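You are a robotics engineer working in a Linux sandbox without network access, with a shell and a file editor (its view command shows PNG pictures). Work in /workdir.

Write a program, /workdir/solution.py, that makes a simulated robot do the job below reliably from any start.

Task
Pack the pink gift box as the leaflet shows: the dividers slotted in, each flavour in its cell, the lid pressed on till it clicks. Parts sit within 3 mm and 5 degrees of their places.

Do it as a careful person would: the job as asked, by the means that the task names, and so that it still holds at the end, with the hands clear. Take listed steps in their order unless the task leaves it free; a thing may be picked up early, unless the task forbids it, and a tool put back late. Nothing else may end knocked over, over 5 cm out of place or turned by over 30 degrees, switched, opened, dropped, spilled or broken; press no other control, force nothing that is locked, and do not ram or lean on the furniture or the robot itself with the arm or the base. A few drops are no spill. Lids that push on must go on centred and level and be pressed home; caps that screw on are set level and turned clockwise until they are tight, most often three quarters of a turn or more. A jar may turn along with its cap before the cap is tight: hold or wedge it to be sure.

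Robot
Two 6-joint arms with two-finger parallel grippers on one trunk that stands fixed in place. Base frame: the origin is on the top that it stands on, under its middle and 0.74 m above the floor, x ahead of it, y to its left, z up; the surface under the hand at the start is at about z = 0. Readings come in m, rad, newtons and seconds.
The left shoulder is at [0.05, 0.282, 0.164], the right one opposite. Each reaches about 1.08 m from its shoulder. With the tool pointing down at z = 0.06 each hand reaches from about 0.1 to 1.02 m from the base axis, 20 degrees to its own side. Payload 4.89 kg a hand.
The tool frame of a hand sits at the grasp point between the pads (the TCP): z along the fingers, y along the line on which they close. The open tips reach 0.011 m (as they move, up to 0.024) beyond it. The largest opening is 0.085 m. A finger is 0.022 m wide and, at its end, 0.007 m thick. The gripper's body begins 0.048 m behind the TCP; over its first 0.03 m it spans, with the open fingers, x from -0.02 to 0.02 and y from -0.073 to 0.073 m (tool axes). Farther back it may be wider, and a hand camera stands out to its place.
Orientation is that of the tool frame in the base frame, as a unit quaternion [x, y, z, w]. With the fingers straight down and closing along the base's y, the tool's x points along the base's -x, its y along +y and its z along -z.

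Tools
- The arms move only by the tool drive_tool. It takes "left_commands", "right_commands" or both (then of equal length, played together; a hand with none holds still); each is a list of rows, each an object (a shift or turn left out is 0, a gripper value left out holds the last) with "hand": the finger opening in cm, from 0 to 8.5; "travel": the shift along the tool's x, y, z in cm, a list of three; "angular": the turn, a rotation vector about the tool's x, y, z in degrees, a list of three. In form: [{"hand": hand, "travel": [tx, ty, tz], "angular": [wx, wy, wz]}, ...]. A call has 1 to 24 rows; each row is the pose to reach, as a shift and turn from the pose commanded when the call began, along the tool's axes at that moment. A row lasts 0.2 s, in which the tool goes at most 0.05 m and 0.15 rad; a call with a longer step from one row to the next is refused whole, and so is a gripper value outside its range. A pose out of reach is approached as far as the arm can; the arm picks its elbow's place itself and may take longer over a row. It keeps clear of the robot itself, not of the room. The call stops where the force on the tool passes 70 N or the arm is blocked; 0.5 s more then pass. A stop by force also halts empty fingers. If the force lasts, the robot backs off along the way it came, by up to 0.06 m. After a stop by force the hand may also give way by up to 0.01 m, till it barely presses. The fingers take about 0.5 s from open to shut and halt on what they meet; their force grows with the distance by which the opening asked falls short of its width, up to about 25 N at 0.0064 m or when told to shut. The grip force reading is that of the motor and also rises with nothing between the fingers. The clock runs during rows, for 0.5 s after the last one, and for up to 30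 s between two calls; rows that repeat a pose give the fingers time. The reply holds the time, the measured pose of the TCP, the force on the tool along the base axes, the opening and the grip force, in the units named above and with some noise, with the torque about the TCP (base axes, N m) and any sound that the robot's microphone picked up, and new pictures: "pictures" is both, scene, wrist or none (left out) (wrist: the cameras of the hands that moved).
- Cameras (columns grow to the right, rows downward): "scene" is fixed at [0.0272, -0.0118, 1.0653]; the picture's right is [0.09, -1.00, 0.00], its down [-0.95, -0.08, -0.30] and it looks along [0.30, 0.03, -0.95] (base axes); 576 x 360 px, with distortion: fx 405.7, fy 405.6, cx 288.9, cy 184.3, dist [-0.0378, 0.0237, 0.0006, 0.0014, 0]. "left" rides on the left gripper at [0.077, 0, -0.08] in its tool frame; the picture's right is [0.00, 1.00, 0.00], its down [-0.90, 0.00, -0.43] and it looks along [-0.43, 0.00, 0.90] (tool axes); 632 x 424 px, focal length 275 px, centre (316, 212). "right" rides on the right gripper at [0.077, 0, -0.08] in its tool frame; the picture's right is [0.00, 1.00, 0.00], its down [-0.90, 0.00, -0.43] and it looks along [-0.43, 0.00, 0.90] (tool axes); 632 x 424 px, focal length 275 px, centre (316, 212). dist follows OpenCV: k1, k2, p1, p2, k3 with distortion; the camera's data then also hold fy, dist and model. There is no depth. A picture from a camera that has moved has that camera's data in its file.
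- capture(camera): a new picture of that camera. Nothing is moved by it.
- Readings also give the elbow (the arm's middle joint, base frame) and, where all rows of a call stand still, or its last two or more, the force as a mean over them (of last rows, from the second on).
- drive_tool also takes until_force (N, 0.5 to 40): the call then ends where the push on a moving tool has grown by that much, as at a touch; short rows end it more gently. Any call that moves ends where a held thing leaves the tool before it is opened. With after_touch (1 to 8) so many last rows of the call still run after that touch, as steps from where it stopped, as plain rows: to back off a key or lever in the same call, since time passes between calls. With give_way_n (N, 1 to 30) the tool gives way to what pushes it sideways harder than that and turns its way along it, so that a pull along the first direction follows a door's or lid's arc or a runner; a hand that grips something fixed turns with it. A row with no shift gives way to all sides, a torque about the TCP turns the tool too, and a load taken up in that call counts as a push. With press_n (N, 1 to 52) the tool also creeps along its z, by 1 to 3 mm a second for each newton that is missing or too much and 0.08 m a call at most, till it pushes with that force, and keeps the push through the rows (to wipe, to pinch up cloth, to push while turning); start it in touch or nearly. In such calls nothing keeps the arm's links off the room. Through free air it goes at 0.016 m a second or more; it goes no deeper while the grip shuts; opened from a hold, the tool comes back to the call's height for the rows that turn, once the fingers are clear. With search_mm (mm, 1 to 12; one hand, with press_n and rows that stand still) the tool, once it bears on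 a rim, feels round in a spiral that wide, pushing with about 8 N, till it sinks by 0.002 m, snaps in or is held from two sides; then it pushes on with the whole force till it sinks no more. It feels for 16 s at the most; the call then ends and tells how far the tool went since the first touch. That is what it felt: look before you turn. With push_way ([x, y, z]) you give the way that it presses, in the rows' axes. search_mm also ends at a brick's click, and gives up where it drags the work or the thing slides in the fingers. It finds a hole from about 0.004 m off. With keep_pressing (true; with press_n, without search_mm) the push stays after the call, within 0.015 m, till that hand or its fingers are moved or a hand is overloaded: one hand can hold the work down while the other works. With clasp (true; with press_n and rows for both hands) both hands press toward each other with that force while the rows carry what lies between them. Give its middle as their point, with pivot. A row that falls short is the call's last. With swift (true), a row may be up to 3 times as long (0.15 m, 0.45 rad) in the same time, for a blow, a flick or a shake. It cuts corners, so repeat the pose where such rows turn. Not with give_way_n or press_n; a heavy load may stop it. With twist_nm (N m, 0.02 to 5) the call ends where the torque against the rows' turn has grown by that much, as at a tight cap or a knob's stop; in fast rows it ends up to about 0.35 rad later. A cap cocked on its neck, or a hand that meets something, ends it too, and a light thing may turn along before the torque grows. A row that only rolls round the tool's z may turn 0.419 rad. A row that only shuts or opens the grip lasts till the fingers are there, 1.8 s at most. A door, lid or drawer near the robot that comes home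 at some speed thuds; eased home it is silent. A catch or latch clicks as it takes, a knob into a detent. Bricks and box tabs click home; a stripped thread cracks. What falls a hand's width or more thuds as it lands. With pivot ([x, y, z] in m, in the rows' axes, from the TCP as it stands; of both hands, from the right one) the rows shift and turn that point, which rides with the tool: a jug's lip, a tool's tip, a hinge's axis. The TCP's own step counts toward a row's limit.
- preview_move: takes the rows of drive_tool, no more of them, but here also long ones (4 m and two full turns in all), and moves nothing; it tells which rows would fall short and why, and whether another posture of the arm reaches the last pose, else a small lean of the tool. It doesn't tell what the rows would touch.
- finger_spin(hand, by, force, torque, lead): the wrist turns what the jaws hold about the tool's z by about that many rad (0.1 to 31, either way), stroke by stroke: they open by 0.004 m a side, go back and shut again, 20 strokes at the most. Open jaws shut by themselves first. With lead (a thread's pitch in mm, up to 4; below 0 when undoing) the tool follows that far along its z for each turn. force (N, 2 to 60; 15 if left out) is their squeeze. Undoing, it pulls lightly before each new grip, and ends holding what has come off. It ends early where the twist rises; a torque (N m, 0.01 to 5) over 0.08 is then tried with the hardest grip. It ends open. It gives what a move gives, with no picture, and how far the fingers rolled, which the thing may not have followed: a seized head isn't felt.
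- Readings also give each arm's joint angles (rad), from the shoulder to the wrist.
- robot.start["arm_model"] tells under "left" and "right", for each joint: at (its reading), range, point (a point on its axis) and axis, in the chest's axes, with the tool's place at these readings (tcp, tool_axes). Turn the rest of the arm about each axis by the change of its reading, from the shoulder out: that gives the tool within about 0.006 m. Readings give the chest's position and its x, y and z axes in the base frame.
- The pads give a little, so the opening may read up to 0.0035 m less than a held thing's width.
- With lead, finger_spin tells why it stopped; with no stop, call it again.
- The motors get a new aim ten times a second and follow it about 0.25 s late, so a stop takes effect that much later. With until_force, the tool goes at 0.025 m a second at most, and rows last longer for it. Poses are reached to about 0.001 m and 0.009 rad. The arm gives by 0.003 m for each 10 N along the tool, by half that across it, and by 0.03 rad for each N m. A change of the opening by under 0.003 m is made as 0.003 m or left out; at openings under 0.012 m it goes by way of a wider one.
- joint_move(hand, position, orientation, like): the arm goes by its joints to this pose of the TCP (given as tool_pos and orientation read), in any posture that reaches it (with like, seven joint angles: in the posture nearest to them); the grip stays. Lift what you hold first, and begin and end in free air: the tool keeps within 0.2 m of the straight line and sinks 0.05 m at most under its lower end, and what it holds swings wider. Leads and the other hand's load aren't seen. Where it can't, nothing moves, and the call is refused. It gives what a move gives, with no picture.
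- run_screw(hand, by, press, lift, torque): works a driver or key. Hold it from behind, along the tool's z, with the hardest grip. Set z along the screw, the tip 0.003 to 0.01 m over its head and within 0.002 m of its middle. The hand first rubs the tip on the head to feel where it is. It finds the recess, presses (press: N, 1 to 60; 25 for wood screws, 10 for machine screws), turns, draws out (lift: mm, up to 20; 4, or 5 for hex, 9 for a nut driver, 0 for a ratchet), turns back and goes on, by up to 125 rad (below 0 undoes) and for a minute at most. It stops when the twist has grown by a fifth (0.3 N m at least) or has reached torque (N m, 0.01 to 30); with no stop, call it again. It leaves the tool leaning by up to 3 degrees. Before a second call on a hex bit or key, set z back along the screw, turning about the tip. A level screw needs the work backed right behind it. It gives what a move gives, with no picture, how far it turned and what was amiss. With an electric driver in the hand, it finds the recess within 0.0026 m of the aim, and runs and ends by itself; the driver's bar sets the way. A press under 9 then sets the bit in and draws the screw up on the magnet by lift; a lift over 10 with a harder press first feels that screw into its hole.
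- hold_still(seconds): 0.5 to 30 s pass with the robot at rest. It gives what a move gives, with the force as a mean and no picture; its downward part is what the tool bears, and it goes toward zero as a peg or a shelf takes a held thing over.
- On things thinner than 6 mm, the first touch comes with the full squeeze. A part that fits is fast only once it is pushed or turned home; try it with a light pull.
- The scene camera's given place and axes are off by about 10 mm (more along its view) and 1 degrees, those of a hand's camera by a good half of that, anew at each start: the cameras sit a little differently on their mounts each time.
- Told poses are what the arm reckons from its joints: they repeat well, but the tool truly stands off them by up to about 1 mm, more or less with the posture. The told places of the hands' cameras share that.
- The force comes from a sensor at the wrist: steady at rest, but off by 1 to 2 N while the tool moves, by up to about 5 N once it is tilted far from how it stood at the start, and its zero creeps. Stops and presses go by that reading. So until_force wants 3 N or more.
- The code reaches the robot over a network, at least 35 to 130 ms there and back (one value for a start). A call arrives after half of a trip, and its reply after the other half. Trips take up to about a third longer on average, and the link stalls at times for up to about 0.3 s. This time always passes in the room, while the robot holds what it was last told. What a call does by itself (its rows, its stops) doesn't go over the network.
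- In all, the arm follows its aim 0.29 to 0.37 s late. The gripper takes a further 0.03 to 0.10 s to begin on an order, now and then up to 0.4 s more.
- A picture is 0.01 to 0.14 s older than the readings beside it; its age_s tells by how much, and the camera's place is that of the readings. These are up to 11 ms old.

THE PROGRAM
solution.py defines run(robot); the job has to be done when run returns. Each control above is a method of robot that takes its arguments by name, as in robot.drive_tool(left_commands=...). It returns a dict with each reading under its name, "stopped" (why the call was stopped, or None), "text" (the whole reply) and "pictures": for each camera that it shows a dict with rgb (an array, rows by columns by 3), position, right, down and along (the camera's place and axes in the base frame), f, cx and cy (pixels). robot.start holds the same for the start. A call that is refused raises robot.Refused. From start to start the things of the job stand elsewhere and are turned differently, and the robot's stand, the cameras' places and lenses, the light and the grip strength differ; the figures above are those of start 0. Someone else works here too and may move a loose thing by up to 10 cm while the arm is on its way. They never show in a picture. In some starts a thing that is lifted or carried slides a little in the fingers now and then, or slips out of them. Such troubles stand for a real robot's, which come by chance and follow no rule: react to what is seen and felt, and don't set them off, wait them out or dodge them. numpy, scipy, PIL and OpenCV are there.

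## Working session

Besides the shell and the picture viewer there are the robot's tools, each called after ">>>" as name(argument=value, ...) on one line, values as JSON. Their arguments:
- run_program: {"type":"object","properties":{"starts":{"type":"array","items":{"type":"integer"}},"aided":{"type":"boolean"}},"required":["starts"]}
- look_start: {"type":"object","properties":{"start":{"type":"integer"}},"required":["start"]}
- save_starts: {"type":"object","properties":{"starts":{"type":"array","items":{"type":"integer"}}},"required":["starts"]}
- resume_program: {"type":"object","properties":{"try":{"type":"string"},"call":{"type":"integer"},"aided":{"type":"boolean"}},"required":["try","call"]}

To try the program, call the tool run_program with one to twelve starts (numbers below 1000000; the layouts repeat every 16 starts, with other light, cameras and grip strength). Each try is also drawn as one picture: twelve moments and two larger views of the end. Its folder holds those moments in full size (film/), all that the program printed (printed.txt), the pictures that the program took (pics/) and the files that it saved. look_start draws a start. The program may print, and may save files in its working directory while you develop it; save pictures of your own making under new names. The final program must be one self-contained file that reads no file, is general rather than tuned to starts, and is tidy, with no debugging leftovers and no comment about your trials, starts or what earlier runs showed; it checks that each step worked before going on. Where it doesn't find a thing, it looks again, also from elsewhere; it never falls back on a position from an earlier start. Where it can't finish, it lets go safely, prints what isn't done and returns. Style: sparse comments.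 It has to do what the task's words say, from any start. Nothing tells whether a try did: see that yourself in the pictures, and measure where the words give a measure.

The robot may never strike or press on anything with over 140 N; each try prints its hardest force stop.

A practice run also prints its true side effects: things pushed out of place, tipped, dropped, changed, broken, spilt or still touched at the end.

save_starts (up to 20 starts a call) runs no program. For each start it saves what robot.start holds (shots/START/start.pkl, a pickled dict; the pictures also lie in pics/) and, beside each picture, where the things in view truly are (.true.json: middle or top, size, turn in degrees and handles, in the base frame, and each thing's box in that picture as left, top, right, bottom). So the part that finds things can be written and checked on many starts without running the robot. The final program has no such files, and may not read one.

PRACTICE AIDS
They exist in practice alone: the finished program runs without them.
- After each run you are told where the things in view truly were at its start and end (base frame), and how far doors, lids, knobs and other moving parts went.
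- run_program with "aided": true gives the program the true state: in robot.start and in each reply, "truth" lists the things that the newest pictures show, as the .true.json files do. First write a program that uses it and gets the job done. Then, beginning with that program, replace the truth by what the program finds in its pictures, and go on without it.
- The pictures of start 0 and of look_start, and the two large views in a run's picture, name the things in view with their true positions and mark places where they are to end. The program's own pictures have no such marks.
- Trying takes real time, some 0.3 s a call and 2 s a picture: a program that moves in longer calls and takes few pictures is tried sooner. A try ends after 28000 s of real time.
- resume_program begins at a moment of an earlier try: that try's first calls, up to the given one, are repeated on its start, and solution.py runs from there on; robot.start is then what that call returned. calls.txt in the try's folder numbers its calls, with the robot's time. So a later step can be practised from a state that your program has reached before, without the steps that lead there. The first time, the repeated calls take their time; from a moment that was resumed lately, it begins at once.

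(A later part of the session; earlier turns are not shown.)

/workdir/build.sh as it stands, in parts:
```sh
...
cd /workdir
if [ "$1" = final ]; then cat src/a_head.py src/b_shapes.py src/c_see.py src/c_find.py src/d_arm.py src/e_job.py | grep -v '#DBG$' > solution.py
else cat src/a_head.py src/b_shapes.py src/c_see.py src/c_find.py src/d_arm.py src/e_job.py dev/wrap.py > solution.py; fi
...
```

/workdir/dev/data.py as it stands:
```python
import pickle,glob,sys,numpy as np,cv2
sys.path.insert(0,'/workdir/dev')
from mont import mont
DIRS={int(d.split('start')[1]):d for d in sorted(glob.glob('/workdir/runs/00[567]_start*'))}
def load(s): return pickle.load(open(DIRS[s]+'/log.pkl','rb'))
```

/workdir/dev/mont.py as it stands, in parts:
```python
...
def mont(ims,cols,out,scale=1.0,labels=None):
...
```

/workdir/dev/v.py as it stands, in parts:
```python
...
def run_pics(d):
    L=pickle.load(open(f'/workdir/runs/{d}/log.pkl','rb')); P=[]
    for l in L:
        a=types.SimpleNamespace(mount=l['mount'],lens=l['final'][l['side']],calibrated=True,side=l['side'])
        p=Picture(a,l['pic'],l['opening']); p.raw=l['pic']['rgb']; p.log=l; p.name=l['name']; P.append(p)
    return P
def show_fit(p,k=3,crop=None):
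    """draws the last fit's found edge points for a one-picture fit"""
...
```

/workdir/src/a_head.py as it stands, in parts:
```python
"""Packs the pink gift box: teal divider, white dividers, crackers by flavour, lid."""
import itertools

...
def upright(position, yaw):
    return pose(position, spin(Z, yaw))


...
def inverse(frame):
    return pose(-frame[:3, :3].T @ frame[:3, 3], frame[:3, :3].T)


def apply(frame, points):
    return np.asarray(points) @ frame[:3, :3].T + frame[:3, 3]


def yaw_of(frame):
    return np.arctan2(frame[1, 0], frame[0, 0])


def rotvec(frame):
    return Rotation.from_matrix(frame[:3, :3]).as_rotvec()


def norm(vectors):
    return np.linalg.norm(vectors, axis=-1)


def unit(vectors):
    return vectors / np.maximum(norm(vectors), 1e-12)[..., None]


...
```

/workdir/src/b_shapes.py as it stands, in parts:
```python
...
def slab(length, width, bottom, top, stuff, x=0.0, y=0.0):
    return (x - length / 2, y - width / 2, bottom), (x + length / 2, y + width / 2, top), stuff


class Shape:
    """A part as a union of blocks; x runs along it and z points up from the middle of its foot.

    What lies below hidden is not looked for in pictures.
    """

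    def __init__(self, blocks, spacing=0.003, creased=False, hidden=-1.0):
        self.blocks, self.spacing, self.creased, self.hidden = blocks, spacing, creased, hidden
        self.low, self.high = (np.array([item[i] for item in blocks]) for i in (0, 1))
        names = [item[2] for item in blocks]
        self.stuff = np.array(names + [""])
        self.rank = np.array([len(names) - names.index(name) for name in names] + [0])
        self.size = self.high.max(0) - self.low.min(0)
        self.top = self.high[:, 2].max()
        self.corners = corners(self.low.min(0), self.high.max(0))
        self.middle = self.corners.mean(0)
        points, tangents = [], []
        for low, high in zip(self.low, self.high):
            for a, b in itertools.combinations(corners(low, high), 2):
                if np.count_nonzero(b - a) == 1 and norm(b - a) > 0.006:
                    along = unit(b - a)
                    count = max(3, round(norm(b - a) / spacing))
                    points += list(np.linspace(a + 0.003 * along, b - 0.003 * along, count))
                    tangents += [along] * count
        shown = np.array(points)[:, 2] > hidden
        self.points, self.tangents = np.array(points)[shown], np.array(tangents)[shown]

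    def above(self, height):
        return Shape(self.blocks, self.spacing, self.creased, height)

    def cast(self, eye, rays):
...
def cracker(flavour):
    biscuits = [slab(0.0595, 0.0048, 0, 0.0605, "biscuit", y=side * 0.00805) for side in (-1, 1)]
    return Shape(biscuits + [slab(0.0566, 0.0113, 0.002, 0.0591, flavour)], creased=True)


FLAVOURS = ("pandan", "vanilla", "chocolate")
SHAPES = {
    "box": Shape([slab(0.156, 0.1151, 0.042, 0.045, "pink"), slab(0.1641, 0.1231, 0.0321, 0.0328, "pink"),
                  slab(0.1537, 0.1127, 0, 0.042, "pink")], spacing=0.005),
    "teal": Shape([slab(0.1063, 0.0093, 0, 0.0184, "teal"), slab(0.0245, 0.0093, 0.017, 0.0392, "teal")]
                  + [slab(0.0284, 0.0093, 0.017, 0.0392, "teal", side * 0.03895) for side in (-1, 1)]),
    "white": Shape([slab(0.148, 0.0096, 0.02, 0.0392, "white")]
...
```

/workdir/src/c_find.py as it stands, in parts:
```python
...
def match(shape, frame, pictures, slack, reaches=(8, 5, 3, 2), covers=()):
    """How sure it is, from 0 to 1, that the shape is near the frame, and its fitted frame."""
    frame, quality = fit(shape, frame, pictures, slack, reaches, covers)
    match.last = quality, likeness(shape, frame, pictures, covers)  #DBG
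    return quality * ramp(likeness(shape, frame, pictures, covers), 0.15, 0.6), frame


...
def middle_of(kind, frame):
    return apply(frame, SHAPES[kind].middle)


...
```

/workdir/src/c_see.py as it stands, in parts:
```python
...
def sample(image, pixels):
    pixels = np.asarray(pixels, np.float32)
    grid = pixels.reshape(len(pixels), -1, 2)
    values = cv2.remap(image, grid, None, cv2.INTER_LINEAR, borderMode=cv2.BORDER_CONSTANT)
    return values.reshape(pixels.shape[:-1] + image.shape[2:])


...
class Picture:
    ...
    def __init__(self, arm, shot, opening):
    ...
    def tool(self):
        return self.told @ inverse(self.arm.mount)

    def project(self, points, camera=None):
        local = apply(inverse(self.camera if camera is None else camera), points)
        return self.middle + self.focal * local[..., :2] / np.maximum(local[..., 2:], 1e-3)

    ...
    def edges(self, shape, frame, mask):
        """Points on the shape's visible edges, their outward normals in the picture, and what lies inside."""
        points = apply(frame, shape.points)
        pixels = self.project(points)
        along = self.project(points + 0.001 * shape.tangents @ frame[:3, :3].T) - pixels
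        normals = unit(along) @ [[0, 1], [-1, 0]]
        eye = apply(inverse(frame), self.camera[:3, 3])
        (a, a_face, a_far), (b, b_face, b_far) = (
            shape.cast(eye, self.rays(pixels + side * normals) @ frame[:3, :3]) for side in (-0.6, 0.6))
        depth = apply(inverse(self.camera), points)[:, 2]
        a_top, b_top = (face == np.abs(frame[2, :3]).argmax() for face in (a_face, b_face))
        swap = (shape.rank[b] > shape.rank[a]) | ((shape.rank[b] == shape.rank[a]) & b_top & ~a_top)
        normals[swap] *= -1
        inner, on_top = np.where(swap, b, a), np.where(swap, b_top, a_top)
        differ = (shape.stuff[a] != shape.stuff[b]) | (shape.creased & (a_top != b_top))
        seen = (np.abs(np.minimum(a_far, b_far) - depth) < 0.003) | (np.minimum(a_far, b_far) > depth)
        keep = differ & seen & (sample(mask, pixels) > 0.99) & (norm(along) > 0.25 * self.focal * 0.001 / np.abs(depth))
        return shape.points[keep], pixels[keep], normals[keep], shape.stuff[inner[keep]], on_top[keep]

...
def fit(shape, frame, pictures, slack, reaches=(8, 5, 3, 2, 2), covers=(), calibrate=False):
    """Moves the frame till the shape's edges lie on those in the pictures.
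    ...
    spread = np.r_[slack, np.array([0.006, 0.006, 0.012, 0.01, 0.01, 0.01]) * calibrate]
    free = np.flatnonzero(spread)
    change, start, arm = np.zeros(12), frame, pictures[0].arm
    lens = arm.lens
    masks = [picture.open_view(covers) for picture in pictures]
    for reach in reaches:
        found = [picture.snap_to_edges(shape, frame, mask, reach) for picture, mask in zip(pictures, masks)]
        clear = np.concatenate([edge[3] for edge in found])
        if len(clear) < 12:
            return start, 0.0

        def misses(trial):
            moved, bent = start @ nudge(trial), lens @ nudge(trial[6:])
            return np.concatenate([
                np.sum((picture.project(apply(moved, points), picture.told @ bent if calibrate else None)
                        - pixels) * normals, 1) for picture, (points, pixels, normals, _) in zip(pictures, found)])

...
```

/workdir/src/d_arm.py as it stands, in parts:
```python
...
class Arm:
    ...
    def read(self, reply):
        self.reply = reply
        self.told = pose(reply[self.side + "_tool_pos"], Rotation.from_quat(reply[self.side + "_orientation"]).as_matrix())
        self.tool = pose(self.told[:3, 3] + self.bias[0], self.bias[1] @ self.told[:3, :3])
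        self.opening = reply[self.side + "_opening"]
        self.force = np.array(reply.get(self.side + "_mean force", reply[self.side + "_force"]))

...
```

View /tmp/a.png

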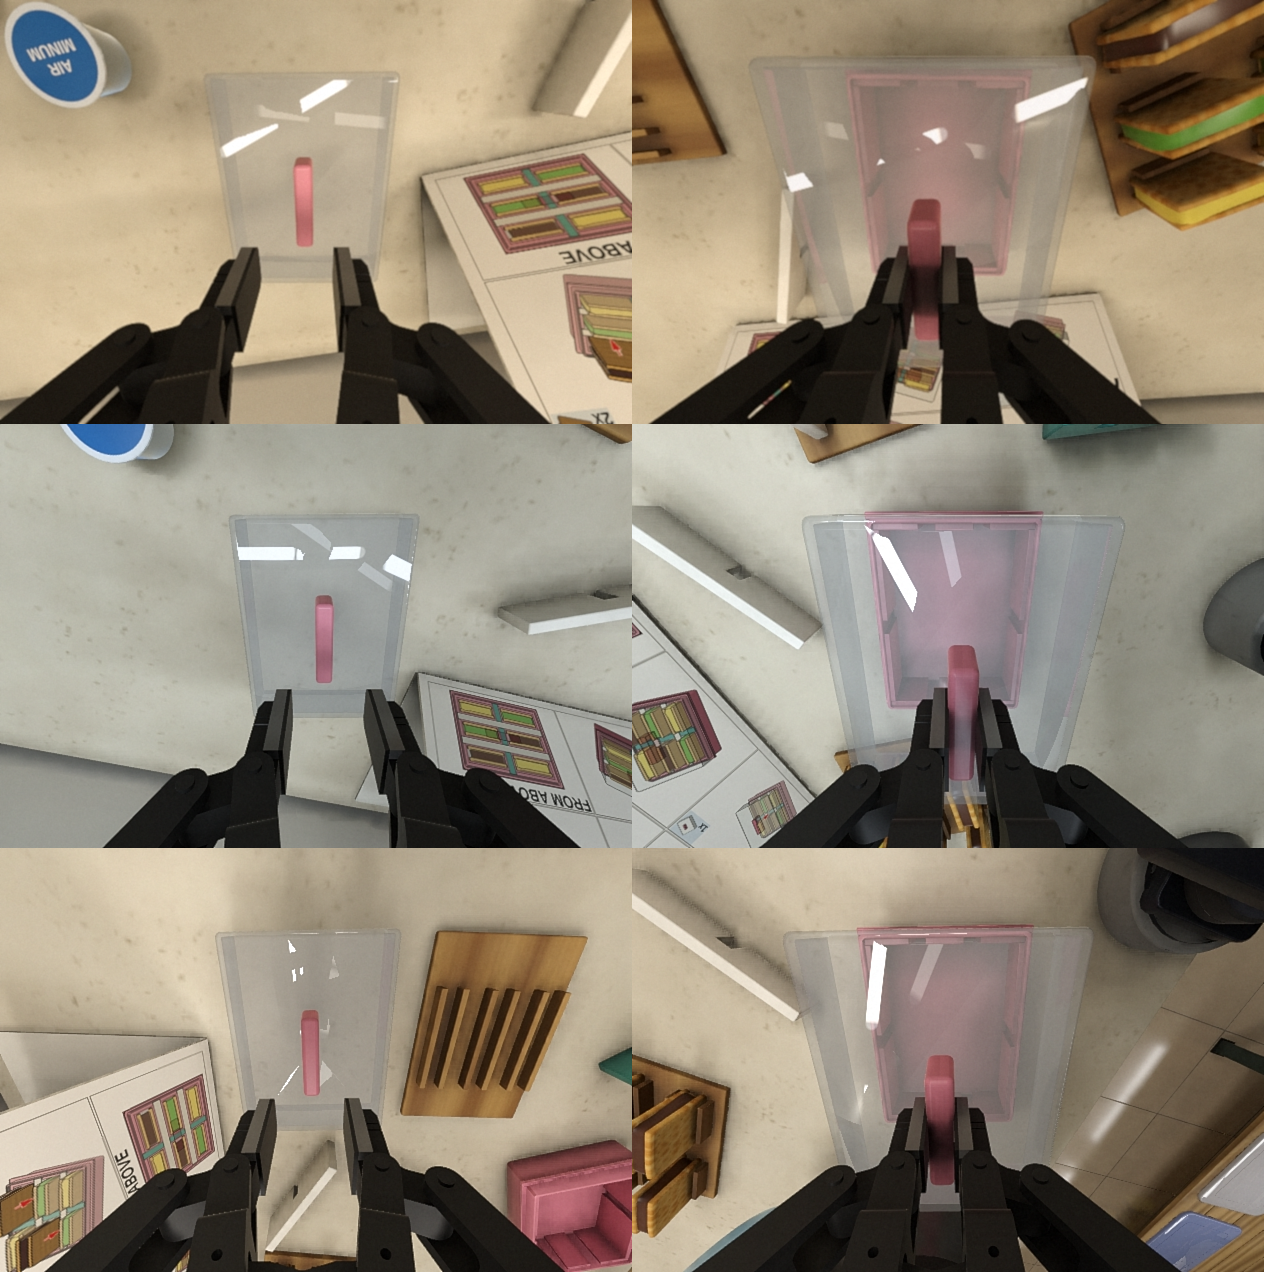

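```bash
cd /workdir; cat dev/h1.py; cat dev/dims2.py; python - <<'EOF'
import json
T=json.load(open('start0/pics/000_scene.true.json')) if __import__('os').path.exists('start0/pics/000_scene.true.json') else None
import pickle
L=pickle.load(open('runs/011_start11/log.pkl','rb'))
for t in L[36]['truth']: print(t)
print([(i,l['name'],l['held'] and l['held'][0]) for i,l in enumerate(L) if i>15])
EOF
```

```text
from v import *
P=run_pics('011_start11'); ims=[]; seen=set()
for i,p in enumerate(P):
    if p.name=='line_up':
        kind,hold=p.log['held']; key=len(p.log['packed'])
        sure,F=match(SHAPES[kind],p.tool@hold,[p],(0.004,0.001,0.003,0.005,0.05,0.01),(10,6,4,3,2))
        h=inverse(inverse(p.tool)@F); 
        print(i,kind,round(sure,2),h[:3,3]*1000,np.degrees(rotvec(inverse(pointing_down((0,0,0),np.pi*(h[0,0]>0)))@h)))
        if key not in seen and len(ims)<6: seen.add(key); ims.append(show_fit(p,3,(230,400,60,400)))
mont(ims[:4],4,'../pics/p1.png')
from dims import *
def sets_for(kinds,names,z=None):
    out=[]
    for s in DIRS:
        arms,P,T=D[s]
        for t in T:
            if kind(t) in kinds and abs(t['tilt']-(90 if kind(t) in FLAVOURS else 0))<1:
                F=tframe(t)
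                for k in('left','right'):
                    V=[p for p in P if p.arm.side==k and p.name==t['name'] and norm((p.tool-F)[:2,3])<0.01]
                    if V: out.append([F,V+[p for p in P if p.arm.side==k and p.name=='box' and names]])
    print(kinds,len(out)); return out
sl=[.01,.01,0,0,0,.1]
solve(lambda d:Shape([slab(d[0],d[1],0,d[2],'teal'),slab(d[3],d[1],0.017,d[4],'teal')]+[slab(d[5],d[1],0.017,d[4],'teal',s*(d[0]-d[5])/2) for s in(-1,1)]),[.107,.0093,.019,.025,.0394,.029],sets_for(['teal'],1),sl,4,0.0005)
solve(lambda d:Shape([slab(d[0],d[1],0.02,d[2],'white')]+[slab(0.068,d[1],0,0.022,'white',s*(d[0]-0.068)/2) for s in(-1,1)],creased=True,contrast=0.02),[.1482,.0096,.0395],sets_for(['white'],1),sl,4,0.0005)
solve(lambda d:Shape([slab(d[0],d[1],d[2],d[3],'pink')],spacing=0.002),[.0586,.0106,.0403,.0622],sets_for(['lid'],1),sl,4,0.0005)
for f in FLAVOURS:
    solve(lambda d:Shape([slab(d[0],d[1],0,d[2],'biscuit',y=s*d[3]) for s in(-1,1)]+[slab(d[4],2*d[3]-d[1],0.002,d[5],f)],creased=True),[.0605,.0046,.0608,.0084,.0565,.059],sets_for([f],1),sl,4,0.0005)
{'name': 'pink gift box', 'centre': [0.369, 0.019, 0.023], 'size': [0.164, 0.123, 0.046], 'yaw': 173.0, 'tilt': 0, 'foot_top_z': [0.0, 0.046]}
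{'name': 'short teal divider', 'centre': [0.369, 0.019, 0.024], 'size': [0.108, 0.01, 0.04], 'yaw': 83.0, 'tilt': 0, 'foot_top_z': [0.004, 0.044]}
{'name': 'long white divider', 'centre': [0.367, 0.001, 0.024], 'size': [0.149, 0.01, 0.04], 'yaw': 173.0, 'tilt': 0, 'foot_top_z': [0.004, 0.044]}
{'name': 'long white divider', 'centre': [0.372, 0.038, 0.024], 'size': [0.149, 0.01, 0.04], 'yaw': 173.0, 'tilt': 0, 'foot_top_z': [0.004, 0.044]}
{'name': 'pandan filled cracker', 'centre': [0.406, 0.017, 0.119], 'size': [0.061, 0.061, 0.022], 'yaw': -6.0, 'tilt': 90, 'foot_top_z': [0.088, 0.149]}
{'name': 'vanilla filled cracker', 'centre': [0.353, 0.301, 0.039], 'size': [0.061, 0.061, 0.022], 'yaw': -69.0, 'tilt': 90, 'foot_top_z': [0.008, 0.069]}
{'name': 'chocolate filled cracker', 'centre': [0.245, 0.26, 0.039], 'size': [0.061, 0.061, 0.022], 'yaw': -69.0, 'tilt': 90, 'foot_top_z': [0.008, 0.069]}
{'name': 'pandan filled cracker', 'centre': [0.333, 0.191, 0.039], 'size': [0.061, 0.061, 0.022], 'yaw': -69.0, 'tilt': 90, 'foot_top_z': [0.008, 0.069]}
{'name': 'vanilla filled cracker', 'centre': [0.387, 0.211, 0.039], 'size': [0.061, 0.061, 0.022], 'yaw': -69.0, 'tilt': 90, 'foot_top_z': [0.008, 0.069]}
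{'name': 'chocolate filled cracker', 'centre': [0.279, 0.17, 0.039], 'size': [0.061, 0.061, 0.022], 'yaw': -69.0, 'tilt': 90, 'foot_top_z': [0.008, 0.069]}
{'name': 'clear gift box lid', 'centre': [0.512, -0.34, 0.032], 'size': [0.163, 0.122, 0.063], 'yaw': -11.0, 'tilt': 0, 'foot_top_z': [0.0, 0.063]}
{'name': 'gift box leaflet', 'centre': [0.62, -0.033, 0.133], 'size': [0.42, 0.193, 0.265], 'yaw': -89.0, 'tilt': 0, 'foot_top_z': [0.0, 0.265]}
{'name': 'cracker rack', 'centre': [0.316, 0.236, 0.012], 'size': [0.18, 0.17, 0.024], 'yaw': -69.0, 'tilt': 0, 'foot_top_z': [0.0, 0.024]}
{'name': 'divider rack', 'centre': [0.275, -0.245, 0.01], 'size': [0.17, 0.115, 0.02], 'yaw': -90.0, 'tilt': 0, 'foot_top_z': [0.0, 0.02]}
[(16, 'fetch', None), (17, 'bring', 'teal'), (18, 'line_up', 'teal'), (19, 'pack', None), (20, 'fetch', None), (21, 'bring', 'white'), (22, 'line_up', 'white'), (23, 'line_up', 'white'), (24, 'line_up', 'white'), (25, 'line_up', 'white'), (26, 'pack', None), (27, 'fetch', None), (28, 'bring', 'white'), (29, 'line_up', 'white'), (30, 'line_up', 'white'), (31, 'line_up', 'white'), (32, 'line_up', 'white'), (33, 'line_up', 'white'), (34, 'pack', None), (35, 'fetch', None), (36, 'bring', 'pandan'), (37, 'bring', 'pandan'), (38, 'line_up', 'pandan'), (39, 'line_up', 'pandan'), (40, 'pack', None), (41, 'fetch', None), (42, 'bring', 'pandan'), (43, 'line_up', 'pandan'), (44, 'line_up', 'pandan'), (45, 'line_up', 'pandan'), (46, 'pack', None), (47, 'fetch', None), (48, 'bring', 'vanilla'), (49, 'line_up', 'vanilla'), (50, 'line_up', 'vanilla'), (51, 'pack', None), (52, 'fetch', None)]
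```

```bash
cd /workdir; python - <<'EOF'
import re
p='src/b_shapes.py'; s=open(p).read()
s=s.replace('''                if np.count_nonzero(b - a) == 1 and norm(b - a) > 0.006:
                    along = unit(b - a)
                    count = max(3, round(norm(b - a) / spacing))
                    points += list(np.linspace(a + 0.003 * along, b - 0.003 * along, count))
                    tangents += [along] * count
''','''                along, length = unit(b - a), norm(b - a)
                if np.count_nonzero(along) == 1 and length > 0.004 and name not in FLAVOURS:
                    count, inset = max(3, round(length / spacing)), min(0.003, 0.35 * length) * along
                    points += list(np.linspace(a + inset, b - inset, count))
                    tangents += [along] * count
''').replace("for low, high in zip(self.low, self.high):","for low, high, name in zip(self.low, self.high, names):")
s=s.replace('''    return Shape(biscuits + [slab(0.0566, 0.0113, 0.002, 0.0591, flavour)], creased=True)''','''    filling = [slab(0.0566 - 2 * a, 0.0113, 0.002 + b, 0.0586 - b, flavour) for a, b in ((0, 0.006), (0.002, 0.002), (0.006, 0))]
    return Shape(biscuits + filling, creased=True)''')
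open(p,'w').write(s)
p='src/c_see.py'; s=open(p).read()
s=s.replace("seen = (np.abs(np.minimum(a_far, b_far) - depth) < 0.003) | (np.minimum(a_far, b_far) > depth)","seen = np.maximum(a_far, b_far) > depth - 0.002")
open(p,'w').write(s)
EOF
cat > dev/h1.py <<'EOF'
from v import *
P=run_pics('011_start11'); ims=[]; seen=set(); last=None
for i,p in enumerate(P):
    if p.name in('line_up','bring'):
        kind,hold=p.log['held']; key=len(p.log['packed'])
        if key not in seen: H=hold
        sure,F=match(SHAPES[kind],p.tool@H,[p],(0.004,0.001,0.003,0.005,0.05,0.01),(10,6,4,3,2))
        c=inverse(p.tool@H)@F
        t=min((t for t in p.log['truth'] if globals()['kind'] in t['name']),key=lambda t:norm(np.array(t['centre'])-middle_of(kind,F)))
        e=F[:3,:3].T@(middle_of(kind,F)-t['centre'])
        print(i,kind,np.round(match.last,2),c[:3,3]*1000,np.degrees(rotvec(c)),'vs truth',e*1000)
        if key not in seen: seen.add(key); ims.append(show_fit(p,3,(230,400,60,400)))
mont([ims[i] for i in (1,3,4,5)],4,'/tmp/a.png')
EOF
cd dev; python h1.py
```

```text
17 teal [0.67 0.72] [-1.14 -0.12  0.39] [0.02 0.81 0.23] vs truth [-0.85 -1.94 -0.2 ]
18 teal [0.64 0.7 ] [-1.   -0.24  0.39] [0.01 0.57 0.05] vs truth [-0.55 -1.67 -0.11]
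21 white [0.67 0.9 ] [0.18 0.69 1.05] [ 0.07 -1.12 -0.07] vs truth [-2.7   0.17  2.99]
22 white [0.72 0.89] [0.21 0.61 0.99] [ 0.08 -1.12 -0.14] vs truth [-2.05 -0.14  2.76]
23 white [0.72 0.9 ] [0.2  0.63 1.08] [ 0.09 -1.15 -0.13] vs truth [-2.6  -0.15  3.16]
24 white [0.69 0.89] [0.49 0.6  0.99] [ 0.08 -1.58 -0.11] vs truth [-2.35 -0.19  2.94]
25 white [0.68 0.89] [0.44 0.59 1.13] [ 0.09 -1.55 -0.16] vs truth [-2.4  -0.24  3.41]
28 white [0.8 0.9] [-0.65 -0.06  4.09] [ 0.21 -0.47 -0.03] vs truth [0.67 0.68 3.3 ]
29 white [0.83 0.9 ] [-0.6  -0.05  3.79] [ 0.2  -0.33 -0.04] vs truth [0.71 0.56 2.9 ]
30 white [0.82 0.9 ] [-0.58 -0.04  3.91] [ 0.2  -0.54 -0.02] vs truth [0.55 0.64 3.45]
31 white [0.84 0.9 ] [-0.56 -0.08  4.01] [ 0.21 -0.75 -0.07] vs truth [ 1.05 -0.13  3.71]
32 white [0.85 0.89] [-0.57 -0.08  3.86] [ 0.2  -0.55 -0.05] vs truth [ 0.56 -0.    3.11]
33 white [0.85 0.9 ] [-0.58 -0.05  3.96] [ 0.21 -0.6  -0.01] vs truth [0.44 0.74 3.64]
36 pandan [0.76 0.88] [ 3.67 -0.79 -1.93] [ 0.06 -0.93  0.12] vs truth [-1.79 -0.07 -1.49]
37 pandan [0.5  0.84] [ 1.79 -0.1  -0.34] [ 0.17 -0.79 -0.18] vs truth [-3.33  0.13  0.01]
38 pandan [0.78 0.84] [ 2.73 -0.84 -2.68] [-0.02  0.72  0.43] vs truth [-1.6  -0.39  0.47]
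39 pandan [0.85 0.87] [ 3.03 -0.93 -4.32] [0.01 1.01 0.22] vs truth [-1.06 -0.43 -1.51]
42 pandan [0.81 0.85] [ 2.73 -0.19 -1.31] [ 0.08 -1.19 -0.07] vs truth [-1.04 -0.36 -1.98]
43 pandan [0.78 0.84] [ 2.27 -0.22 -1.35] [ 0.08  0.5  -0.23] vs truth [-0.62 -0.68 -1.84]
44 pandan [0.8  0.85] [ 2.53 -0.25 -1.52] [ 0.09  0.33 -0.18] vs truth [-0.51 -0.22 -1.74]
45 pandan [0.82 0.84] [ 2.49 -0.27 -1.52] [ 0.08  0.36 -0.2 ] vs truth [-0.17  0.11 -1.47]
48 vanilla [0.87 0.9 ] [ 2.64 -0.58 -0.88] [ 0.08 -0.48  0.08] vs truth [-1.58 -0.48 -1.26]
49 vanilla [0.83 0.88] [ 2.19 -0.65 -0.59] [-0.   -0.3   0.17] vs truth [-1.27 -0.23 -1.37]
50 vanilla [0.85 0.87] [ 2.31 -0.6  -0.73] [ 0.06 -0.32  0.17] vs truth [-1.53 -0.41 -1.18]
```

View /tmp/a.png

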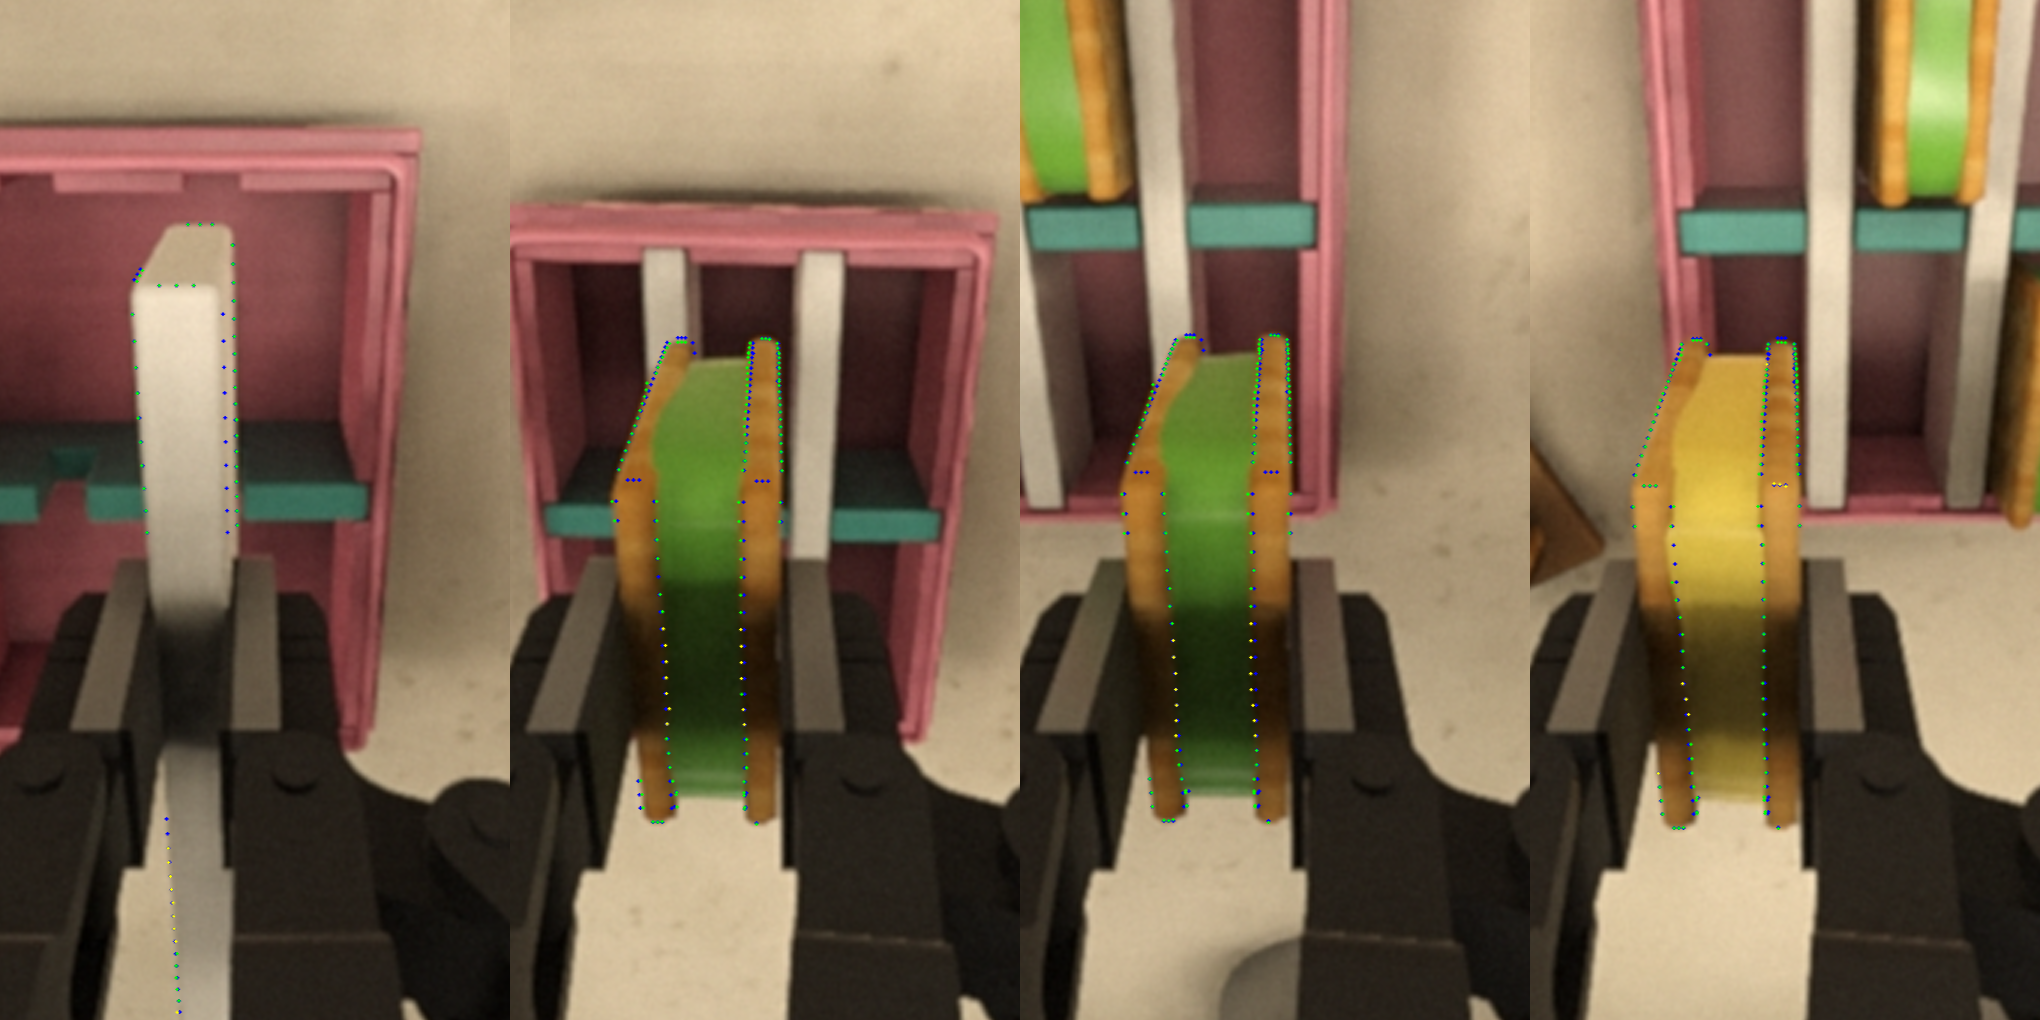

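```bash
cd /workdir; python - <<'EOF'
p='src/b_shapes.py'; s=open(p).read()
s=s.replace('''    def __init__(self, blocks, spacing=0.003, creased=False, hidden=-1.0):
        self.blocks, self.spacing, self.creased, self.hidden = blocks, spacing, creased, hidden
''','''    def __init__(self, blocks, spacing=0.003, creased=False):
        self.creased, self.hidden = creased, -1.0
''')
s=s.replace('''        shown = np.array(points)[:, 2] > hidden
        self.points, self.tangents = np.array(points)[shown], np.array(tangents)[shown]

    def above(self, height):
        return Shape(self.blocks, self.spacing, self.creased, height)
''','''        self.points, self.tangents = np.array(points), np.array(tangents)

    def only(self, kept):
        part = copy.copy(self)
        part.points, part.tangents = self.points[kept], self.tangents[kept]
        return part

    def above(self, height):
        """The shape without what a rack or the box hides."""
        part = self.only(self.points[:, 2] > height)
        part.hidden = height
        return part

    def ends(self):
        """The shape with only the short edges across it."""
        return self.only(self.tangents[:, 1] != 0)
''').replace('''; x runs along it and z points up from the middle of its foot.

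    What lies below hidden is not looked for in pictures.
    """''','''; x runs along it and z points up from the middle of its foot."""''')
open(p,'w').write(s)
p='src/a_head.py'; s=open(p).read()
s=s.replace("import itertools","import copy\nimport itertools")
open(p,'w').write(s)
p='src/c_see.py'; s=open(p).read()
s=s.replace("if len(clear) < 12:","if len(clear) < min(12, len(free)):")
open(p,'w').write(s)
EOF
cat > dev/h1.py <<'EOF'
from v import *
P=run_pics('011_start11'); ims=[]; seen=set(); last=None
for i,p in enumerate(P):
    if p.name=='fetch': T0=p.log['truth']
    if p.name in('line_up','bring'):
        k,hold=p.log['held']; key=len(p.log['packed'])
        if key not in seen:
            H=hold
        t=min((t for t in p.log['truth'] if k in t['name']),key=lambda t:norm(np.array(t['centre'])-middle_of(k,p.tool@H)))
        if key not in seen:
            F=p.tool@H; F=upright(F[:3,3],yaw_of(F)); F[:3,3]+=t['centre']-middle_of(k,F); H=inverse(p.tool)@F
        sure,F=match(SHAPES[k].ends(),p.tool@H,[p],(0.002,0,0.003,0,0.04,0),(12,6,3,2))
        c=inverse(p.tool@H)@F
        e=F[:3,:3].T@(middle_of(k,F)-t['centre'])
        print(i,k,np.round(match.last,2),c[:3,3]*1000,np.degrees(rotvec(c)),'vs truth',e*1000,fit.last[2].round(1))
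        if key not in seen: seen.add(key); ims.append(show_fit(p,2,(250,380,30,424)))
mont(ims,6,'/tmp/a.png')
EOF
cd dev; python h1.py
```

```text
17 teal [0.79 0.64] [-0.97 -0.   -0.36] [ 0.   -0.19  0.  ] vs truth [-1.04  0.   -0.36] [0.6 0.7 0.3]
18 teal [0.   0.63] [-0.39  0.   -0.15] [ 0.   -0.08  0.  ] vs truth [-0.18  0.39 -0.07] [0.4 0.4 0. ]
21 white [1.  0.9] [-1.62 -0.   -0.76] [ 0.   -1.06  0.  ] vs truth [-1.99  0.   -0.73] [0.9 0.9 0.9 0.9 0.9 0.9]
22 white [1.   0.89] [-1.6   0.   -0.76] [ 0.   -1.09 -0.  ] vs truth [-1.37 -0.22 -0.89] [0.9 0.9 0.9 0.9 0.9 0.9]
23 white [1.  0.9] [-1.6   0.   -0.76] [ 0.  -1.1  0. ] vs truth [-1.92 -0.26 -0.59] [0.9 0.9 0.9 0.9 0.9 0.9]
24 white [1.   0.89] [-1.35  0.   -0.74] [ 0.   -1.55  0.  ] vs truth [-1.73 -0.26 -0.7 ] [0.9 0.9 0.9 0.9 0.9 0.9]
25 white [1.   0.89] [-1.37  0.   -0.75] [ 0.   -1.54 -0.  ] vs truth [-1.76 -0.31 -0.37] [0.9 0.9 0.9 0.9 0.9 0.9]
28 white [1.   0.89] [1.33 0.   0.37] [ 0.   -0.53 -0.  ] vs truth [1.15 0.   0.36] [0.8 0.8 0.8 0.9 0.9 0.9]
29 white [1.   0.89] [1.38 0.   0.38] [-0.   -0.59 -0.  ] vs truth [ 1.13 -0.13  0.26] [0.8 0.8 0.8 0.9 0.9 0.9]
30 white [1.   0.89] [1.38 0.   0.37] [ 0.   -0.64 -0.  ] vs truth [ 0.99 -0.06  0.69] [0.8 0.8 0.8 0.9 0.9 0.9]
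31 white [1.   0.89] [1.38 0.   0.36] [ 0.  -0.7  0. ] vs truth [ 1.51 -0.8   0.84] [0.8 0.8 0.8 0.9 0.9 0.9]
32 white [1.   0.89] [1.4  0.   0.37] [ 0.   -0.68 -0.  ] vs truth [ 1.   -0.67  0.4 ] [0.8 0.8 0.8 0.9 0.9 0.9]
33 white [1.   0.89] [1.4  0.   0.37] [-0.  -0.7  0. ] vs truth [0.9  0.05 0.82] [0.8 0.8 0.8 0.9 0.9 0.9]
36 pandan [0.67 0.87] [-1.2   0.   -2.04] [-0.    0.38  0.  ] vs truth [-0.98  0.   -2.05] [0.7 0.7 0.7 0.3 0.3 0.2 0.8 0.8 0.8 0.8 0.8 0.8 0.3 0.3 0.2 0.8]
37 pandan [0.69 0.87] [-1.18 -0.   -2.08] [-0.    0.46 -0.  ] vs truth [-0.67 -0.42 -2.19] [0.6 0.5 0.5 0.3 0.3 0.1 0.8 0.8 0.8 0.8 0.8 0.8 0.3 0.3 0.2 0.8]
38 pandan [0.38 0.88] [-1.89  0.   -2.45] [ 0.   -0.55 -0.  ] vs truth [-1.92 -0.33  0.33] [0.7 0.8 0.7 0.3 0.2 0.2 0.7 0.7 0.7 0.8 0.8 0.7 0.4 0.4 0.3 0.5]
39 pandan [0.62 0.88] [-1.51  0.   -3.61] [-0.   -0.79 -0.  ] vs truth [-1.64 -0.25 -1.16] [0.7 0.8 0.7 0.2 0.  0.  0.8 0.8 0.8 0.8 0.8 0.8 0.4 0.3 0.3 0.8]
42 pandan [0.84 0.82] [-0.2   0.   -2.73] [ 0.    0.38 -0.  ] vs truth [ 0.02 -0.   -2.73] [0.7 0.7 0.5 0.4 0.3 0.3 0.8 0.8 0.8 0.8 0.8 0.8 0.4 0.4 0.3]
43 pandan [0.76 0.84] [-0.37  0.   -2.43] [ 0.    0.34 -0.  ] vs truth [-0.24 -0.29 -2.23] [0.6 0.6 0.6 0.3 0.3 0.2 0.8 0.8 0.8 0.7 0.7 0.7 0.4 0.3 0.3]
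44 pandan [0.72 0.84] [-0.34  0.   -2.53] [0.   0.33 0.  ] vs truth [-0.26  0.21 -2.06] [0.6 0.6 0.6 0.3 0.2 0.2 0.8 0.8 0.8 0.7 0.7 0.7 0.3 0.3 0.3]
45 pandan [0.76 0.83] [-0.37  0.   -2.52] [ 0.    0.45 -0.  ] vs truth [ 0.12  0.55 -1.78] [0.6 0.6 0.6 0.3 0.3 0.2 0.8 0.8 0.8 0.7 0.7 0.7 0.4 0.3 0.3]
48 vanilla [0.84 0.88] [-0.13  0.   -1.96] [ 0.   -1.32  0.  ] vs truth [-0.87  0.   -1.95] [0.5 0.5 0.4 0.4 0.4 0.3 0.8 0.8 0.8 0.7 0.7 0.8 0.4 0.3 0.3]
49 vanilla [0.65 0.87] [-1.09  0.   -1.36] [ 0.   -0.95 -0.  ] vs truth [-0.94  0.27 -1.73] [0.7 0.7 0.7 0.4 0.4 0.3 0.8 0.8 0.8 0.7 0.7 0.  0.3 0.3 0.3]
50 vanilla [0.68 0.87] [-0.98 -0.   -1.49] [ 0.   -0.94 -0.  ] vs truth [-1.2   0.08 -1.55] [0.7 0.7 0.7 0.4 0.4 0.3 0.8 0.8 0.8 0.7 0.7 0.7 0.4 0.3 0.3]
```

View /tmp/a.png

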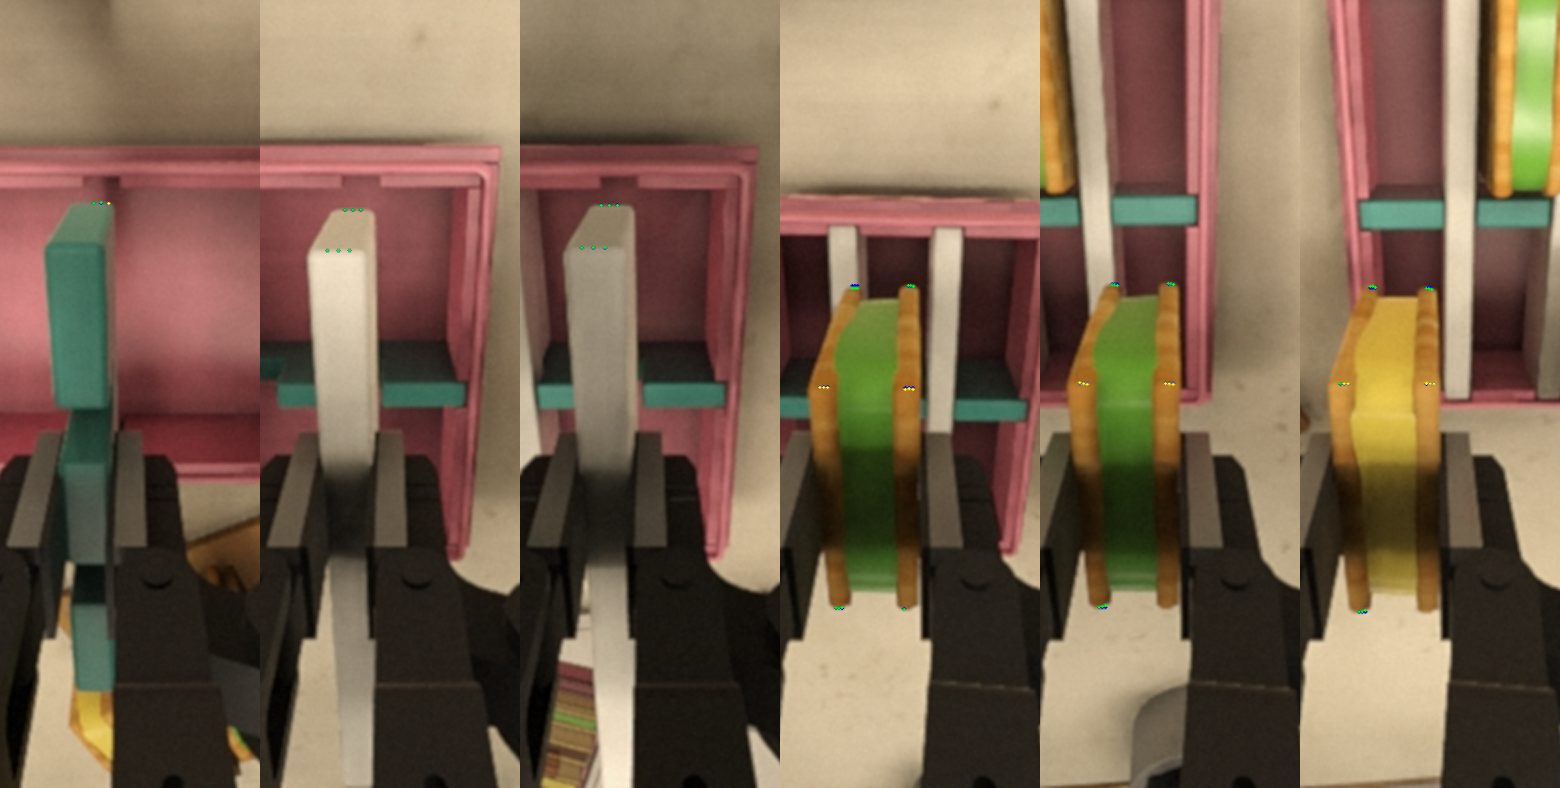

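```bash
cd /workdir; cat > dev/t2.py <<'EOF'
from v import *
for d in ('012_start2','012_start11','012_start10','011_start11'):
    P=run_pics(d); print(d); T=[l.split()[:2] for l in open(f'../runs/{d}/calls.txt')]; T={a:b for a,b in T}
    for i,p in enumerate(P):
        if p.log['held']:
            k,H=p.log['held']; ts=[t for t in p.log['truth'] if kind(t)==k]
            if not ts: continue
            t=min(ts,key=lambda t:norm(np.array(t['centre'])-p.tool[:3,3]))
            print('  ',i,T.get(str(p.log['call'])),k,(apply(inverse(p.tool),t['centre'])*1000).round(1),t['tilt'],end=';')
    print()
EOF
cd dev; python t2.py; tail -n 12 ../runs/011_start11/out.txt | cut -c1-200 | head -4; grep -n "STOP.*left the tool" -B3 ../runs/011_start11/out.txt | cut -c1-200; tail -n 6 ../runs/011_start11/calls.txt
```

```text
012_start2
   17 107.6 lid [-1.1 -0.6 36.3] 0;   18 112.2 lid [ 0.2 -0.2 42.8] 17;   19 115.1 lid [-0.3  0.2 42. ] 17;   20 117.9 lid [-1.5 -0.4 41.5] 17;   21 122.0 lid [-1.   0.2 42.1] 17;   22 126.7 lid [-1.5 -1.7 49.3] 17;   23 130.1 lid [-2.5  0.1 48.7] 17;   24 133.4 lid [-1.4  0.3 49.7] 17;   25 138.5 lid [-1.5 -1.1 49.5] 16;   26 141.2 lid [-2.2 -0.9 48.7] 17;   27 144.2 lid [-1.6  0.  49.3] 17;   28 148.2 lid [-1.   0.  49.4] 17;
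012_start11
   17 110.7 lid [ 1.9  0.4 35.3] 0;   18 113.6 lid [ 0.3 -1.1 36. ] 17;   19 116.6 lid [ 1.2  0.6 36.2] 17;   20 119.5 lid [ 0.9  1.6 36. ] 18;   21 123.8 lid [ 0.9 -0.  35.9] 17;   22 128.6 lid [-0.4  0.9 35.9] 17;   23 132.1 lid [ 1.3  1.3 35.9] 17;   24 135.6 lid [ 1.1 -0.5 36.4] 17;   25 140.8 lid [-0.6  0.7 35.4] 17;   26 143.5 lid [ 0.1  1.7 35.2] 18;   27 146.6 lid [ 1.7 -0.  35.3] 17;   28 150.6 lid [ 1.2 -0.4 36.4] 18;   29 157.0 lid [-0.2  0.4 35.3] 17;   30 160.2 lid [ 0.7  1.8 35.3] 17;   31 163.1 lid [ 1.4  0.6 35.4] 17;
012_start10
   17 112.6 lid [ 0.2 -0.2 36.1] 0;
011_start11
   17 107.2 teal [ 0.   1.9 24.6] 0;   18 112.1 teal [ 0.3  1.5 24.7] 1;   21 152.3 white [-23.7   0.4  27.1] 1;   22 157.1 white [-23.    0.6  26.9] 0;   23 169.3 white [-23.6   0.6  27.2] 0;   24 181.6 white [-23.5   0.6  27.1] 0;   25 193.8 white [-23.5   0.7  27.4] 0;   28 234.2 white [-19.   -0.2  25.1] 1;   29 239.1 white [-19.1  -0.1  25. ] 0;   30 253.2 white [-19.2  -0.2  25.4] 0;   31 265.6 white [-18.7   0.6  25.6] 0;   32 277.9 white [-19.2   0.4  25.2] 0;   33 290.6 white [-19.3  -0.3  25.6] 0;   36 339.7 pandan [-4.5  0.1 40.2] 90;   37 341.1 pandan [-4.3  0.5 40.1] 90;   38 346.0 pandan [-4.3  0.4 43. ] 90;   39 350.7 pandan [-4.2  0.4 42.7] 90;   42 392.5 pandan [-2.8  0.5 39.3] 90;   43 397.4 pandan [-2.8  0.8 39.5] 90;   44 402.1 pandan [-2.9  0.3 39.8] 90;   45 418.3 pandan [-2.5 -0.  40. ] 90;   48 459.2 vanilla [-4.1  0.4 39.4] 90;   49 464.2 vanilla [-3.5  0.1 39. ] 90;   50 468.9 vanilla [-3.8  0.3 39.3] 90;
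    self.fetch(kind, place)
    ~~~~~~~~~~^^^^^^^^^^^^^
  File "solution.py", line 988, in fetch
    return self.pick(arm, kind, fitted, fitted @ inverse(frame) @ tool)
233-  [pic 52 call 365 fetch]
234-close vanilla right 2.65 [0.88 0.86] [-2.78 -2.06 -0.38] [ 0.    0.01 -0.31]
235-gripped 0.0213 13.4 [-0.63 -0.84  0.59]
236:STOP stopped in row 3 (right hand): the held thing left the tool; the commanded pose is now the measured one []
364 498.3 s preview_move
365 498.4 s capture
366 499.4 s drive_tool
367 503.1 s drive_tool
368 504.4 s drive_tool
369 506.0 s drive_tool
```

```bash
cd /workdir; cat > dev/t3.py <<'EOF'
from v import *
for s in (11,2,10):
    P=run_pics(f'012_start{s}'); p=P[17]; box=p.log['box']
    hsv=cv2.cvtColor(p.rgb,cv2.COLOR_RGB2HSV)
    pts=np.array([[x,y,0.044] for x in np.linspace(-0.07,0.07,5) for y in (-0.056,0.056)]+[[0.04,0,0.004],[-0.04,0.03,0.004],[0,0.075,0],[0,-0.075,0],[0,0.095,0]])
    v=sample(hsv,p.project(apply(box,pts))[:,None])[:,0]
    print(s,[(int(a),round(float(b),2)) for a,b,c in v])
EOF
cd dev; python t3.py; cat d3.py
```

```text
11 [(358, 0.13), (213, 0.14), (359, 0.13), (235, 0.13), (0, 0.13), (51, 0.13), (262, 0.14), (357, 0.14), (345, 0.15), (323, 0.17), (89, 0.32), (3, 0.1), (45, 0.07), (37, 0.08), (52, 0.05)]
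2 [(3, 0.14), (180, 0.17), (5, 0.14), (0, 0.17), (4, 0.15), (1, 0.17), (3, 0.14), (41, 0.17), (1, 0.16), (40, 0.09), (8, 0.1), (5, 0.12), (59, 0.09), (73, 0.06), (72, 0.07)]
10 [(5, 0.12), (3, 0.15), (7, 0.12), (126, 0.14), (10, 0.13), (5, 0.13), (3, 0.12), (174, 0.05), (201, 0.14), (358, 0.16), (2, 0.13), (6, 0.12), (88, 0.04), (71, 0.06), (64, 0.08)]
from v import *
cal=pickle.load(open('cal.pkl','rb')); mid=np.array([0.3,0.])
for s in DIRS:
    arms,P,T=pics(s,cal); V=[p for p in P if p.name=='survey']; t0=time.time(); o=[]
    r=find_leaflet(V); t=[t for t in T if 'leaflet' in t['name']][0]; F=tframe(t)@shift(0,-0.0965,0)
    print(s,find_leaflet.last,r and (apply(inverse(F),r[0][:3,3])*1000,round(np.degrees(yaw_of(inverse(F)@r[0])),1),round(np.arccos(r[0][2,2]),2),round(r[1],2)),'%.1f'%(time.time()-t0))
    if len(sys.argv)>1: continue
    for k in SHAPES:
        tr=[t for t in T if kind(t)==k]; r=[]
        for sc,F in find(k,V,mid,0.55,lying=(k=='teal' and s in(1,17)))[:len(tr)+1]:
            d=[norm(middle_of(k,F)[:2]-t['centre'][:2]) for t in tr]; i=np.argmin(d)
            r.append(('%.2f*%d/%d'%(sc,d[i]*1000,F[2,3]*1000)) if d[i]<0.02 else '%.2f'%sc)
        o.append(k[:4]+' '+' '.join(r))
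    print('  ',' | '.join(o),'%.1f'%(time.time()-t0))
```

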